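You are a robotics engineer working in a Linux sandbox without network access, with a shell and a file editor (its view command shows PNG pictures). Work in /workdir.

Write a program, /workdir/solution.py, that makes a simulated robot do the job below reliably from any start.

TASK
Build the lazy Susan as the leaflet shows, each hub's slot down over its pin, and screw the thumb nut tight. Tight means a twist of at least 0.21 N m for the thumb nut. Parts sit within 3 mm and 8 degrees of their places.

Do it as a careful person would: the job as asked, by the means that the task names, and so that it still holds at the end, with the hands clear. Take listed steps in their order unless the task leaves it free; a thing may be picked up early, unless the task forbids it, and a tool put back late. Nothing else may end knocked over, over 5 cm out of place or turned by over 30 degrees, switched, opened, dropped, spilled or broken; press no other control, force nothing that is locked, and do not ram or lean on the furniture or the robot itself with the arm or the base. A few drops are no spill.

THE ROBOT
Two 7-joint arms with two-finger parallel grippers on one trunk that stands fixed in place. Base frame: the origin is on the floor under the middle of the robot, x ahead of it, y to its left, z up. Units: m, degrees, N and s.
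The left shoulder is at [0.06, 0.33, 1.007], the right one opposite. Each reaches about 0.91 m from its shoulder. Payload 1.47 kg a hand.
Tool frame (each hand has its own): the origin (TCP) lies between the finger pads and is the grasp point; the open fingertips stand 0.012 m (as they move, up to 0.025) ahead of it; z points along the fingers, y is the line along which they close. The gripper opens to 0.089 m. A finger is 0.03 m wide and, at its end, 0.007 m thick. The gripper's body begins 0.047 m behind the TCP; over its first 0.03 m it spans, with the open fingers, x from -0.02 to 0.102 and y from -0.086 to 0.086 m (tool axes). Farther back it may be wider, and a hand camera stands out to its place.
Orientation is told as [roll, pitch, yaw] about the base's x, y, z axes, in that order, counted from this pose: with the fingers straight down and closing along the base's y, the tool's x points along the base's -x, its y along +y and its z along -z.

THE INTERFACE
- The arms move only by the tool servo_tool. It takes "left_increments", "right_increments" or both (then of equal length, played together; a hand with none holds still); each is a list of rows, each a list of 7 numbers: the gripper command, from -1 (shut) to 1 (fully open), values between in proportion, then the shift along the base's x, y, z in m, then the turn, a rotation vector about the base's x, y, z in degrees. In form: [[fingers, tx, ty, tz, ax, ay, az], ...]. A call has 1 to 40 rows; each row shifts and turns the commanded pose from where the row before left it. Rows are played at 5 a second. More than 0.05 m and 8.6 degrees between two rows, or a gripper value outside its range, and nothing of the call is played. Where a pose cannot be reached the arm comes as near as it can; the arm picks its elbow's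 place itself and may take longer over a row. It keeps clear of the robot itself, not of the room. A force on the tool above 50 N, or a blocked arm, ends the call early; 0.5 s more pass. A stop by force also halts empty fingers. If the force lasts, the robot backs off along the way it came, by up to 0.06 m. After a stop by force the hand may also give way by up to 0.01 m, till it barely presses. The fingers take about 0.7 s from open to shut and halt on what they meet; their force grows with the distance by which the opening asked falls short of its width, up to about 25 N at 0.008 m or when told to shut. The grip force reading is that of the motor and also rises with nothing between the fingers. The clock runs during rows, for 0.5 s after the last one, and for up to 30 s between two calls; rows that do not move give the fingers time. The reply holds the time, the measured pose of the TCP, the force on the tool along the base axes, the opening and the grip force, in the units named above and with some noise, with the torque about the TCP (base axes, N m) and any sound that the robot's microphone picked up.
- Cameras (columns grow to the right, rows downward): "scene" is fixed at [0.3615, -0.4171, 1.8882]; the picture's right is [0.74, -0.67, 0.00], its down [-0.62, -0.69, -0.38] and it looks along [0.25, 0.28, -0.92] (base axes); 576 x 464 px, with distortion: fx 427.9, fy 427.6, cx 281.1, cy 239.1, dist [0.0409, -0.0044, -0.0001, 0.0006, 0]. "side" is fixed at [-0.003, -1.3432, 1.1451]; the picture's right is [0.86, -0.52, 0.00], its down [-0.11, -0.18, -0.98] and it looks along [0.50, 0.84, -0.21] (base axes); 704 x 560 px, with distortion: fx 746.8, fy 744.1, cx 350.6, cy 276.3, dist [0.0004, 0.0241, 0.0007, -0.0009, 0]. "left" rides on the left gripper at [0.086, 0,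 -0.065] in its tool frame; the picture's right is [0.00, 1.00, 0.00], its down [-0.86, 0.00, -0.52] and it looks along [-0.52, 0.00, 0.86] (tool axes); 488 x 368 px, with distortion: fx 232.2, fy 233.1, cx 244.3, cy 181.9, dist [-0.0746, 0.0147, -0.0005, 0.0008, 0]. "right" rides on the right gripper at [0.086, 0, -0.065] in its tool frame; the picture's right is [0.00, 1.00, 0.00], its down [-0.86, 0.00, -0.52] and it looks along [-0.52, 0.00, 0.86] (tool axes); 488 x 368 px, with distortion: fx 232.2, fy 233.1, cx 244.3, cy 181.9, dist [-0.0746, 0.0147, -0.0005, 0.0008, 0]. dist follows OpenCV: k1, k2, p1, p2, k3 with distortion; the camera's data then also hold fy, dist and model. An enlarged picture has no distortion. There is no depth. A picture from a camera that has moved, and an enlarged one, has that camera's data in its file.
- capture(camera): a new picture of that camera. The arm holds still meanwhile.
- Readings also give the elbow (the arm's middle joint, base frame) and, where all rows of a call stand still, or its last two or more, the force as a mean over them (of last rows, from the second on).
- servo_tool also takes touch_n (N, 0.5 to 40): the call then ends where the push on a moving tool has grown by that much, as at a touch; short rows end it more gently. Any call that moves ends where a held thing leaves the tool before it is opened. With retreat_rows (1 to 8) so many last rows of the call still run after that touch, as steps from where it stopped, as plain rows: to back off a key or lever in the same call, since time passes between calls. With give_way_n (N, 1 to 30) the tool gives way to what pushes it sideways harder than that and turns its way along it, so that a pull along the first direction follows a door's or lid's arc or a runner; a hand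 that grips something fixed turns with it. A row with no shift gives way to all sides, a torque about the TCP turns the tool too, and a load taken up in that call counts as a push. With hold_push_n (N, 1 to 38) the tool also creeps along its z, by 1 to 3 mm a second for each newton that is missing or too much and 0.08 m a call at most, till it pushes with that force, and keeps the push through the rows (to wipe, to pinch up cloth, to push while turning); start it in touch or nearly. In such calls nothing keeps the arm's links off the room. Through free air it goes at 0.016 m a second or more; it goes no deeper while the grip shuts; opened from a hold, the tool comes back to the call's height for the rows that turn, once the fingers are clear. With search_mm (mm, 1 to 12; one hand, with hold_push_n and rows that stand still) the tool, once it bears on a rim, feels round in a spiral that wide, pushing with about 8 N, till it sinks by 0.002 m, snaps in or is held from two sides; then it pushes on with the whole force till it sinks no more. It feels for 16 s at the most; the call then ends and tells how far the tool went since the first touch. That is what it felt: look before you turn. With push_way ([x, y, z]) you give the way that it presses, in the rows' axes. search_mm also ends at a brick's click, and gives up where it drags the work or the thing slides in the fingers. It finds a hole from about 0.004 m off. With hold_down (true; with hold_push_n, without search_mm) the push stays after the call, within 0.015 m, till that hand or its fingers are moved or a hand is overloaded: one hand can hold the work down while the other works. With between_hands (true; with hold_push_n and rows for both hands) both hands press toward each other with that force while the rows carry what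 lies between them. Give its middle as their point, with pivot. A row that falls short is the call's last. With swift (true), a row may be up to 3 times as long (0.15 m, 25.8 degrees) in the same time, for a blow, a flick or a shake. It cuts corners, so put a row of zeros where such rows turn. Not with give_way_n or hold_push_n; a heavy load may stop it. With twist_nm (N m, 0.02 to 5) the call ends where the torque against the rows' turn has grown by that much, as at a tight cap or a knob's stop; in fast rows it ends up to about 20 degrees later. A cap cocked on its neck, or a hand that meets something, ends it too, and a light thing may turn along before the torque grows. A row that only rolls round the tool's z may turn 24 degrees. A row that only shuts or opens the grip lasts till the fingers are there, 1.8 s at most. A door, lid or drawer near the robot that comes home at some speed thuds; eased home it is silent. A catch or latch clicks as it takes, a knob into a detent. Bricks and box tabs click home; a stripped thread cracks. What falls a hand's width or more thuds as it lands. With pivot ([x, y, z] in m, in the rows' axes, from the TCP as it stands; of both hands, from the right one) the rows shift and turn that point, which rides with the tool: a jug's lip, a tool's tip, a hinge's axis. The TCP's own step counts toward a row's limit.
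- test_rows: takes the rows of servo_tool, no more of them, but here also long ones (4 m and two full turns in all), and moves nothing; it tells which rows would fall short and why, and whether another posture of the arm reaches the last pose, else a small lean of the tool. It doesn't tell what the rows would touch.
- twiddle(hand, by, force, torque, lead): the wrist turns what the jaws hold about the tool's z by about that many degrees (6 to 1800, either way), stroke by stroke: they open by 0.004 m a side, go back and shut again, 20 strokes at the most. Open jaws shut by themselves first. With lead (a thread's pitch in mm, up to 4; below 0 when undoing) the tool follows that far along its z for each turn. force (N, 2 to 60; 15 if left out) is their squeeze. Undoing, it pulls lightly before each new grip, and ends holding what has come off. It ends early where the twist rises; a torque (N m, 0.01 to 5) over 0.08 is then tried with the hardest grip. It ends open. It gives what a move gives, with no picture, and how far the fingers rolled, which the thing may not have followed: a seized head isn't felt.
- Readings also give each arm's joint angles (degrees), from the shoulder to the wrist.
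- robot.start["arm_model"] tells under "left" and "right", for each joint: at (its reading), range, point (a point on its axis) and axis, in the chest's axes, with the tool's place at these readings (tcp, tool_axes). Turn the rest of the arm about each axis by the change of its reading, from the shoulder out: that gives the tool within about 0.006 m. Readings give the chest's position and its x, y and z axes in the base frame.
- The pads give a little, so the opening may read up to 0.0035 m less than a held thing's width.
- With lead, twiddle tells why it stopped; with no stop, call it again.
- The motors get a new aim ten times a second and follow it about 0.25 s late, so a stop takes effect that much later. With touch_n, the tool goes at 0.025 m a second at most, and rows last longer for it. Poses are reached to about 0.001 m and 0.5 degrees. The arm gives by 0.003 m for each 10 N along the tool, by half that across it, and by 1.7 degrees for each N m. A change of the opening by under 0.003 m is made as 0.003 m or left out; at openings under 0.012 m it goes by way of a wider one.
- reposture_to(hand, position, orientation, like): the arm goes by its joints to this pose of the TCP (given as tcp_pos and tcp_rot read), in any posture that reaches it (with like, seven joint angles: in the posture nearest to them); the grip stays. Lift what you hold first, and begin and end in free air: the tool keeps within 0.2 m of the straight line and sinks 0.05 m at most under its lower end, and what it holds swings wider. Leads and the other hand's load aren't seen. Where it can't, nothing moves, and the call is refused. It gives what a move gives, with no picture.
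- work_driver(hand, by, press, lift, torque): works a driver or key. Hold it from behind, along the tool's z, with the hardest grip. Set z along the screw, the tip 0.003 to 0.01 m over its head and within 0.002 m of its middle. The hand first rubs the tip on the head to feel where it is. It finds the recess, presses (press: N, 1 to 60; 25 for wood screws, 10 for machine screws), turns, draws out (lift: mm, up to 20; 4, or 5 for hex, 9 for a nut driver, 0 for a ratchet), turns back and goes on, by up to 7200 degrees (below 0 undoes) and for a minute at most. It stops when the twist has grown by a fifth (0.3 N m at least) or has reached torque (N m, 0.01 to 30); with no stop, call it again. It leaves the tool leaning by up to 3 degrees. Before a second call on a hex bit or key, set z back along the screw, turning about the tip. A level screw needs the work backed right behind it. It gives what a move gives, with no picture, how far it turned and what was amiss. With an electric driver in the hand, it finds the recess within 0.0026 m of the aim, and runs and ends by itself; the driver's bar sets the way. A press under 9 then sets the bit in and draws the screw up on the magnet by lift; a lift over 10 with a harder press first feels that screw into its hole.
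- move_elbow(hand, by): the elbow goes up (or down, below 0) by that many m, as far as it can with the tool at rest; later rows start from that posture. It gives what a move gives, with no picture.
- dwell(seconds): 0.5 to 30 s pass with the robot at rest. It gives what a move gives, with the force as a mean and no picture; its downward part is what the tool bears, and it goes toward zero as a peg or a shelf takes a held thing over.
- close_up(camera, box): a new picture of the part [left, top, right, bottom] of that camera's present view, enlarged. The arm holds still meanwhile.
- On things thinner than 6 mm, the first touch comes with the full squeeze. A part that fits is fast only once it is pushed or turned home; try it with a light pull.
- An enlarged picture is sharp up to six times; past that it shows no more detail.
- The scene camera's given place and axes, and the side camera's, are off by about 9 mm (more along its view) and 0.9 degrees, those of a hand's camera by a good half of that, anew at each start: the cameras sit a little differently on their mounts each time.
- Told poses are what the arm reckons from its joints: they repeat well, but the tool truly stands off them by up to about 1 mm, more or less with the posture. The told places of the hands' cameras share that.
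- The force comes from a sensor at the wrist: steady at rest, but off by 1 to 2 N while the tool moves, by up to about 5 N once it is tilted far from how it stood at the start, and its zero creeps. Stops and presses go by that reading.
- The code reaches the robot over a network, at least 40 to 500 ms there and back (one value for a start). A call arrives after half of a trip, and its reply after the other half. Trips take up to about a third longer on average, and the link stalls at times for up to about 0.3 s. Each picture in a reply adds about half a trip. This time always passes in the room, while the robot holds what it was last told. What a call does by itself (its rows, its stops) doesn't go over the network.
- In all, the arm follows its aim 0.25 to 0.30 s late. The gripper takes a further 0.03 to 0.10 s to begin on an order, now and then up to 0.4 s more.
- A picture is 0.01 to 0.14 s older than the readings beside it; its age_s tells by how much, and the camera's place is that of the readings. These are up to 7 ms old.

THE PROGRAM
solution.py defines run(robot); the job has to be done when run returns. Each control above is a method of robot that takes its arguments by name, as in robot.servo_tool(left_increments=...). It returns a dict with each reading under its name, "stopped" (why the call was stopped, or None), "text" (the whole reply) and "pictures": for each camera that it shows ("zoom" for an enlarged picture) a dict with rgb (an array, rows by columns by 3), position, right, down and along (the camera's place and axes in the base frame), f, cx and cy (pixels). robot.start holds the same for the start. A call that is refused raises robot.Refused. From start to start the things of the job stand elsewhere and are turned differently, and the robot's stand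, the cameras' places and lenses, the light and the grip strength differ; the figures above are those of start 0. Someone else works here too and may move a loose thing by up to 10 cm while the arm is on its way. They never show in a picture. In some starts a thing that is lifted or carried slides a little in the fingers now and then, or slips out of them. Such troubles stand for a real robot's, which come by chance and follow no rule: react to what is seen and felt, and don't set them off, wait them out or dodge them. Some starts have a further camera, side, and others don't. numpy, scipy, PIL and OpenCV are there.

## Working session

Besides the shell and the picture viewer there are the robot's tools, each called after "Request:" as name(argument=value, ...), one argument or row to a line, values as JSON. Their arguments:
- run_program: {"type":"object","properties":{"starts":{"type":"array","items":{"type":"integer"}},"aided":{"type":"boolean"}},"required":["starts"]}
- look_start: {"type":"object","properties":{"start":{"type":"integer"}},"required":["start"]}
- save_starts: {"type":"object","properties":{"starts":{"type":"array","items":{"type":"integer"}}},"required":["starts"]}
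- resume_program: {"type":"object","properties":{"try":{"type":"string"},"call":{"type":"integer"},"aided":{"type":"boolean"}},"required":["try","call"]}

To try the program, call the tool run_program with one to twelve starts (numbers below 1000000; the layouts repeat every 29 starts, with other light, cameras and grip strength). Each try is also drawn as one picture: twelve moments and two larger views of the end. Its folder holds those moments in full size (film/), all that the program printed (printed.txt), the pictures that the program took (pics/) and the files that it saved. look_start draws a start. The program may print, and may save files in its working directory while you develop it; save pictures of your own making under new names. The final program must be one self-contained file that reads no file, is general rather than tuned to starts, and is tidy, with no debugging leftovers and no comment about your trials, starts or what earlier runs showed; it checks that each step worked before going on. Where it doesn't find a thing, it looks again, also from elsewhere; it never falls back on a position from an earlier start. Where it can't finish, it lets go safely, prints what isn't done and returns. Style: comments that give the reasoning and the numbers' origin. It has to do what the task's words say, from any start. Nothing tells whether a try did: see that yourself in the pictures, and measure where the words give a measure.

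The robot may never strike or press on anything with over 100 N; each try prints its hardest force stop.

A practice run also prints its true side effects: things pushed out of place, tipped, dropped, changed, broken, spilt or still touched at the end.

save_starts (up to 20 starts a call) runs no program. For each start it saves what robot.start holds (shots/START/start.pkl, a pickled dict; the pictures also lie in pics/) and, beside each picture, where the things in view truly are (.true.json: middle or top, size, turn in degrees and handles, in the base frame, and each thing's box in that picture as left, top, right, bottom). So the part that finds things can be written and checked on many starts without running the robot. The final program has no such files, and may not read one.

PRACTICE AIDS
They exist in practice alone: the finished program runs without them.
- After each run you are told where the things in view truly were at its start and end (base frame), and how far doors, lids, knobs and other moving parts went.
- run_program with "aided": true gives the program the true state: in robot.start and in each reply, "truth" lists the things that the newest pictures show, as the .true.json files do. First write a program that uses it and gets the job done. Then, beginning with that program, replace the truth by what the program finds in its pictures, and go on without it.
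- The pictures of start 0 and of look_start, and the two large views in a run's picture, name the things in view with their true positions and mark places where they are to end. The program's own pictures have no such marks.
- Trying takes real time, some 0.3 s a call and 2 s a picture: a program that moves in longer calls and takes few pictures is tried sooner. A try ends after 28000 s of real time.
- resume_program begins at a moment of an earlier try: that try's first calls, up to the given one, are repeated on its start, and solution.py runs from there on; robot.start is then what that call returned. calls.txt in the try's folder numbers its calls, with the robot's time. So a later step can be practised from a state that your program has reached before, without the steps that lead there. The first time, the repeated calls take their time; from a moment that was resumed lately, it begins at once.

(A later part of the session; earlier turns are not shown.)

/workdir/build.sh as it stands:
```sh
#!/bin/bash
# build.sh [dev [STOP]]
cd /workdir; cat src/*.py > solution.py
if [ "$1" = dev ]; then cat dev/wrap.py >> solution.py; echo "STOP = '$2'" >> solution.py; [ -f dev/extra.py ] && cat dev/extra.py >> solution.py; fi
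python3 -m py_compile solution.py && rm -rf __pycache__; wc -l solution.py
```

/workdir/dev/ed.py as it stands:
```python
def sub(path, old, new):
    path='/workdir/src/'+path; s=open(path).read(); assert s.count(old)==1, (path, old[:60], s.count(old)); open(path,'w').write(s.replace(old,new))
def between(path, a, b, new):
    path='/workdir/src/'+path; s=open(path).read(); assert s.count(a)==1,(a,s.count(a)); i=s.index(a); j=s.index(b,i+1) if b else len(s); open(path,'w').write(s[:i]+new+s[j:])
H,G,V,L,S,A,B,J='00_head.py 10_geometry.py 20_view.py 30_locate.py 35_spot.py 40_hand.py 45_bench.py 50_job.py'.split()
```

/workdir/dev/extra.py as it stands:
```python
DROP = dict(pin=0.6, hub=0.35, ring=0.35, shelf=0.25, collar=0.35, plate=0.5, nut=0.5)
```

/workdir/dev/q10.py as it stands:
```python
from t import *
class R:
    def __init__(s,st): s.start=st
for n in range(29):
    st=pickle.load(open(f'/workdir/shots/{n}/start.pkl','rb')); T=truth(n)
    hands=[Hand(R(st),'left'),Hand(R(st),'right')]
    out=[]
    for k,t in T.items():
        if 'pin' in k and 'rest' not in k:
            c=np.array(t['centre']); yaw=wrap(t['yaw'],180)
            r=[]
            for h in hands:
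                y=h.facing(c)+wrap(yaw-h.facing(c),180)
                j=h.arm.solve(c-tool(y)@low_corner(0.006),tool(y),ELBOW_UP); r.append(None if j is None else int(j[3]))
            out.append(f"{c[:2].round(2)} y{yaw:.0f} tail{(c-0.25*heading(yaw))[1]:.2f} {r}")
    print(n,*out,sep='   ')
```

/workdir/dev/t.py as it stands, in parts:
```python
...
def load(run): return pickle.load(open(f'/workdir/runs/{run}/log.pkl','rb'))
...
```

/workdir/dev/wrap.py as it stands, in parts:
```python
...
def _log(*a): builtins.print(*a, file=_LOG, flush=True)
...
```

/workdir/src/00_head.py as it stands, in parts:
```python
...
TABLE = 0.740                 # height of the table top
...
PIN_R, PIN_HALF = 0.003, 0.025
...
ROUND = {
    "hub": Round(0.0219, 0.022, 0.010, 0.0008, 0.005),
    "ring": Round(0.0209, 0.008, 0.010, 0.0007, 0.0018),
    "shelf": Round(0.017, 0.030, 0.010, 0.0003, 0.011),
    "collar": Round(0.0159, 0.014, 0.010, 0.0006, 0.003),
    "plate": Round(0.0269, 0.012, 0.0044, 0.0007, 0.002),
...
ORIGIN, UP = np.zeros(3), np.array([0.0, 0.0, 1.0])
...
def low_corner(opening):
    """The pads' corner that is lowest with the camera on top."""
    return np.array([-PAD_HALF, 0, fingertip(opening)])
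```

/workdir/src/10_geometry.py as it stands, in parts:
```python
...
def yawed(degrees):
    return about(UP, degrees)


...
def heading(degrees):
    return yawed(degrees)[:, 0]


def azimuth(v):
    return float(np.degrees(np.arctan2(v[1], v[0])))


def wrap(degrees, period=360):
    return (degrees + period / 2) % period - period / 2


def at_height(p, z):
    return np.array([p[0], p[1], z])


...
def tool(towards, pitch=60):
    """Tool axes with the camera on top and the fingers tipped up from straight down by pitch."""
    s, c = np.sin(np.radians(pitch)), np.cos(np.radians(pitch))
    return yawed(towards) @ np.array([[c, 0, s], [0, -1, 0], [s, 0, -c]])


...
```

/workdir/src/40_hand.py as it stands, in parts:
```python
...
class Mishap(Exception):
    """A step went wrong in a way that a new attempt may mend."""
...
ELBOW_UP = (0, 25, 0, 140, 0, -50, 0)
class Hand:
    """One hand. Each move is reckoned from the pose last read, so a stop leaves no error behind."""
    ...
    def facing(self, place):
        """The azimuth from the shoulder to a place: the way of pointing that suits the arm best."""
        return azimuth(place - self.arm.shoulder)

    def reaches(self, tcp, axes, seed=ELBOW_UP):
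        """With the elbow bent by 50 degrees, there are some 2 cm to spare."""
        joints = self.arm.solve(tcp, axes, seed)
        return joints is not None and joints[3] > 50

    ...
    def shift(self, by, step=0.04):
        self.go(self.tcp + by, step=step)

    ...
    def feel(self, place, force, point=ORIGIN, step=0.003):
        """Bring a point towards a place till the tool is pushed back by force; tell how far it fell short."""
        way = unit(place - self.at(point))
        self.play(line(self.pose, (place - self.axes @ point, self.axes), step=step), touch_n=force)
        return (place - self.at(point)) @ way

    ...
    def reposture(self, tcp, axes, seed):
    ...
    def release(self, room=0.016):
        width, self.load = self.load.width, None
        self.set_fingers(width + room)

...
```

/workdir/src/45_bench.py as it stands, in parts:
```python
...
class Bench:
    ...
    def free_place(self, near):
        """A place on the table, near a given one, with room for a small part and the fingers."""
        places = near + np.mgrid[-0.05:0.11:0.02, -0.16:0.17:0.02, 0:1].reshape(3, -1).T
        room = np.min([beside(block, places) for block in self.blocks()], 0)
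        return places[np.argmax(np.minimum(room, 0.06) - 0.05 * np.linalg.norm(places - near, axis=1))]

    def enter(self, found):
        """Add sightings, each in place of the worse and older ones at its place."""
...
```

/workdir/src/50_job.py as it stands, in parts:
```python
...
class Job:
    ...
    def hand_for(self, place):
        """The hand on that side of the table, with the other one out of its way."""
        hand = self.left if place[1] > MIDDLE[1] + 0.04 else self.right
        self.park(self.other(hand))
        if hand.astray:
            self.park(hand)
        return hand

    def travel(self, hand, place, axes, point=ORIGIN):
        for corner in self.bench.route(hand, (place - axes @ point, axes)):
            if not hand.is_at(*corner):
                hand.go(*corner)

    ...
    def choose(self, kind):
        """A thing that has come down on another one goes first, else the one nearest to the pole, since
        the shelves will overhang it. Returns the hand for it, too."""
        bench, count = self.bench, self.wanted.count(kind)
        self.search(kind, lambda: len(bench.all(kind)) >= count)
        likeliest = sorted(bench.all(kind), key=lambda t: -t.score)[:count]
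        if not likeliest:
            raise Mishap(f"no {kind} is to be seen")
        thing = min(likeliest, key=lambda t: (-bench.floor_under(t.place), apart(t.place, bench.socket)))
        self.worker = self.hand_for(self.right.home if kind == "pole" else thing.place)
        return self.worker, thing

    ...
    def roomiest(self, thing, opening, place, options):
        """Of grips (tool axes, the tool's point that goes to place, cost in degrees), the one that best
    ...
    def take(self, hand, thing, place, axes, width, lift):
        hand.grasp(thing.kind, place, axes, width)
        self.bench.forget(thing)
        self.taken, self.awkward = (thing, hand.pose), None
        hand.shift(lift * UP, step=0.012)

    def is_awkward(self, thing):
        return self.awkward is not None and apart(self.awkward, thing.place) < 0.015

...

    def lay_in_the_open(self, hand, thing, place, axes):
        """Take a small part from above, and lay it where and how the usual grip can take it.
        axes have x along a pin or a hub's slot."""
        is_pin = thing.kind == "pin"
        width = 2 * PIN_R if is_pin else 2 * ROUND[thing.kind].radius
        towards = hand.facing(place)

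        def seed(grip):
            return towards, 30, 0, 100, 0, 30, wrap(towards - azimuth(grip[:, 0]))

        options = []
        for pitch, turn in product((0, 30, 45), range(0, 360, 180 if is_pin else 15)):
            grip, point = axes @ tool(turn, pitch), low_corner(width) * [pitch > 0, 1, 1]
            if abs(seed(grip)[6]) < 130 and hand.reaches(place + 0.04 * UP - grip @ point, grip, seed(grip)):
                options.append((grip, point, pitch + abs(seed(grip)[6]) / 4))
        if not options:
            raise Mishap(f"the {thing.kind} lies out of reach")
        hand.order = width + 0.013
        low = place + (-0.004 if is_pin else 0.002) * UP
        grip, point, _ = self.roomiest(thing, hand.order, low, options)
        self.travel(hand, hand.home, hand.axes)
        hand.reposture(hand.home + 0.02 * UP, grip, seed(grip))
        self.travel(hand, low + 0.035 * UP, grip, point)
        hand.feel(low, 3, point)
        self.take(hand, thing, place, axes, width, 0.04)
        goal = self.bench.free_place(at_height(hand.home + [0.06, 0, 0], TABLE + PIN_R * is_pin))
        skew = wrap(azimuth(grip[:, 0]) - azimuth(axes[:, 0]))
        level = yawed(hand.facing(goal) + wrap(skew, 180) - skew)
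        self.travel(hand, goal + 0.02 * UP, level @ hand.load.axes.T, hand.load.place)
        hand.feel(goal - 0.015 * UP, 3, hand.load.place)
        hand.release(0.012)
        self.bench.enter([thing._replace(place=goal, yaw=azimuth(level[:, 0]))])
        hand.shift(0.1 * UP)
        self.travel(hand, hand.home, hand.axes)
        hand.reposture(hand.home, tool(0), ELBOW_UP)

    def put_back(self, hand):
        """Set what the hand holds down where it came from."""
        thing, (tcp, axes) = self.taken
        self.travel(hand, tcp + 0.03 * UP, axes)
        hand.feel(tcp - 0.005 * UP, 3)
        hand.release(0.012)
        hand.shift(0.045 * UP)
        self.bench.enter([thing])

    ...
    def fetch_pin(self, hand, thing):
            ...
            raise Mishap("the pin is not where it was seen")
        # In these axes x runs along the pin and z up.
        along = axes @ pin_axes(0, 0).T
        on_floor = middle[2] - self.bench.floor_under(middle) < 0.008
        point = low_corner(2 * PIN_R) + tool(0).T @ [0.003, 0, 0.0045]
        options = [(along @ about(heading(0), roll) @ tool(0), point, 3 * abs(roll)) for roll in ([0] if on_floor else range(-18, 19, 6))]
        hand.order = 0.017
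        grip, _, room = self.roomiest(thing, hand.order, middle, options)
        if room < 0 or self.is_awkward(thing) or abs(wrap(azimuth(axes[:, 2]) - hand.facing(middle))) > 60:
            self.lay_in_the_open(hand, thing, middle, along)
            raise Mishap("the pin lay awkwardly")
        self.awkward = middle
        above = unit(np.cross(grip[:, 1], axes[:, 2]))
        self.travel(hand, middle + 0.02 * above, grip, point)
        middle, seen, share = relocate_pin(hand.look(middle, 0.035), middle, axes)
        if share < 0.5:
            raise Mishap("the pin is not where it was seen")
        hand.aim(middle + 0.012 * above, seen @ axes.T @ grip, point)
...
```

```bash
cd /workdir/dev && sed -i "s/yaw=wrap(t\['yaw'\],180)/yaw=wrap(t['yaw']+90,180)/" q10.py && python3 q10.py
```

```text
0   [0.67 0.07] y2 tail0.06 [105, 74]   [ 0.69 -0.27] y3 tail-0.28 [None, 126]
1   [0.67 0.05] y13 tail-0.01 [85, 96]   [ 0.69 -0.26] y11 tail-0.31 [None, 125]
2   [0.74 0.08] y0 tail0.08 [94, None]   [ 0.72 -0.26] y9 tail-0.30 [None, 118]
3   [0.73 0.07] y-12 tail0.12 [104, None]   [ 0.65 -0.31] y-3 tail-0.30 [None, 135]
4   [0.76 0.05] y-2 tail0.06 [86, None]   [ 0.67 -0.31] y-12 tail-0.25 [None, 127]
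5   [0.7  0.04] y-22 tail0.13 [109, None]   [ 0.75 -0.29] y-3 tail-0.28 [None, 112]
6   [0.64 0.06] y5 tail0.04 [106, 88]   [ 0.73 -0.27] y30 tail-0.40 [None, 105]
7   [0.7  0.05] y14 tail-0.01 [74, 89]   [ 0.67 -0.26] y8 tail-0.30 [None, 129]
8   [0.68 0.08] y9 tail0.04 [97, 82]   [ 0.67 -0.27] y5 tail-0.29 [None, 130]
9   [0.64 0.06] y-5 tail0.08 [116, 70]   [ 0.73 -0.26] y10 tail-0.30 [None, 117]
10   [0.67 0.06] y-1 tail0.07 [108, 69]   [ 0.65 -0.3 ] y36 tail-0.45 [None, 118]
11   [0.74 0.08] y29 tail-0.04 [None, 86]   [ 0.67 -0.28] y-19 tail-0.20 [None, 122]
12   [0.71 0.07] y-4 tail0.08 [102, None]   [ 0.64 -0.23] y12 tail-0.28 [None, 136]
13   [0.64 0.07] y-3 tail0.08 [115, 71]   [ 0.68 -0.26] y4 tail-0.28 [None, 127]
14   [0.66 0.07] y3 tail0.06 [108, 78]   [ 0.65 -0.25] y-20 tail-0.16 [None, 121]
15   [0.64 0.06] y4 tail0.04 [108, 88]   [ 0.65 -0.26] y1 tail-0.26 [None, 133]
16   [0.7  0.04] y0 tail0.04 [96, 71]   [ 0.64 -0.28] y10 tail-0.32 [None, 136]
17   [0.66 0.06] y-8 tail0.09 [115, 55]   [ 0.65 -0.28] y7 tail-0.31 [None, 133]
18   [0.72 0.08] y-9 tail0.12 [106, None]   [ 0.64 -0.31] y9 tail-0.35 [None, 135]
19   [0.63 0.08] y31 tail-0.05 [72, 110]   [ 0.67 -0.26] y12 tail-0.31 [None, 129]
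20   [0.67 0.07] y23 tail-0.03 [70, 99]   [ 0.67 -0.27] y5 tail-0.29 [None, 130]
21   [0.64 0.07] y-22 tail0.16 [125, None]   [ 0.76 -0.28] y17 tail-0.35 [None, 108]
22   [0.64 0.07] y11 tail0.02 [101, 94]   [ 0.63 -0.3 ] y-11 tail-0.25 [None, 136]
23   [0.74 0.07] y-3 tail0.08 [96, None]   [ 0.69 -0.27] y4 tail-0.29 [None, 125]
24   [0.66 0.07] y-11 tail0.12 [117, None]   [ 0.64 -0.3 ] y23 tail-0.39 [None, 130]
25   [0.73 0.07] y-14 tail0.13 [104, None]   [ 0.64 -0.25] y-2 tail-0.24 [None, 134]
26   [0.62 0.05] y-10 tail0.09 [121, 71]   [ 0.6  -0.26] y-13 tail-0.20 [None, 137]
27   [0.71 0.06] y7 tail0.03 [87, 75]   [ 0.64 -0.26] y3 tail-0.28 [None, 136]
28   [0.59 0.08] y-10 tail0.12 [130, 65]   [ 0.65 -0.28] y-3 tail-0.26 [None, 134]
```

```bash
cd /workdir/dev && python3 - <<'E'
from ed import *
sub(J,'''        self.worker = self.hand_for(self.right.home if kind == "pole" else thing.place)
''','''        # A pin is taken along its length, so what counts is the side where the wrist will be.
        wrist = thing.place - 0.25 * heading(wrap(thing.yaw, 180)) * (kind == "pin" and abs(wrap(thing.yaw, 180)) < 50)
        self.worker = self.hand_for(self.right.home if kind == "pole" else wrist)
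''')
sub(J,'''        if room < 0 or self.is_awkward(thing) or abs(wrap(azimuth(axes[:, 2]) - hand.facing(middle))) > 60:
''','''        if room < 0 or self.is_awkward(thing) or not hand.reaches(middle - grip @ point, grip):
''')
between(J,'    def lay_in_the_open(','    def put_back(','''    def lay_in_the_open(self, hand, thing, place, axes):
        """Take a small part from above, and lay it where and how the usual grip can take it.
        axes have x along a pin or a hub's slot."""
        is_pin = thing.kind == "pin"
        towards, low = hand.facing(place), place + (-0.004 if is_pin else 0.002) * UP

        def seed(grip):
            return towards, 30, 0, 100, 0, 30, wrap(towards - azimuth(grip[:, 0]))

        # A pin that lies along a wall is taken by its ends.
        ways = [(2 * PIN_R, (0, 180)), (2 * PIN_HALF, (90, 270))] if is_pin else [(2 * ROUND[thing.kind].radius, range(0, 360, 15))]
        for width, turns in ways:
            options = []
            for pitch, turn in product((0, 30, 45), turns):
                grip, corner = axes @ tool(turn, pitch), low_corner(width)
                if abs(seed(grip)[6]) < 130 and hand.reaches(place + 0.04 * UP - grip @ corner, grip, seed(grip)):
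                    options += [(grip, corner * [x, 1, 1], pitch + abs(seed(grip)[6]) / 4 + 20 * abs(x))
                                for x in ([1] if pitch else [0, 0.7, -0.7])]
            if options:
                grip, point, room = self.roomiest(thing, width + 0.013, low, options)
                if room > -0.001:
                    break
        else:
            raise Mishap(f"the fingers cannot get at the {thing.kind}")
        hand.order = width + 0.013
        self.travel(hand, hand.home, hand.axes)
        hand.reposture(hand.home + 0.02 * UP, grip, seed(grip))
        self.travel(hand, low + 0.035 * UP, grip, point)
        hand.feel(low, 3, point)
        self.take(hand, thing, place, axes, width, 0.04)
        goal = self.bench.free_place(at_height(hand.home + [0.06, 0, 0], TABLE + PIN_R * is_pin))
        skew = wrap(azimuth(grip[:, 0]) - azimuth(axes[:, 0]))
        level = yawed(hand.facing(goal) + wrap(skew, 180) - skew)
        self.travel(hand, goal + 0.02 * UP, level @ hand.load.axes.T, hand.load.place)
        hand.feel(goal - 0.015 * UP, 3, hand.load.place)
        hand.release(0.012)
        self.bench.enter([thing._replace(place=goal, yaw=azimuth(level[:, 0]))])
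        hand.shift(0.1 * UP)
        self.travel(hand, hand.home, hand.axes)
        hand.reposture(hand.home, tool(0), ELBOW_UP)

''')
E
cat >> wrap.py <<'E'
_picture = Hand.picture
def _pic(self, place, half):
    b = self.tcp; r = _picture(self, place, half); d = np.linalg.norm(self.tcp - b)
    if d >= 0.0007: _log(f'  ~ moved {d * 1e3:.1f}')
    return r
Hand.picture = _pic
E
cd ..; mv dev/extra.py dev/extra.drop; ./build.sh dev ""
```

```text
2005 solution.py
```

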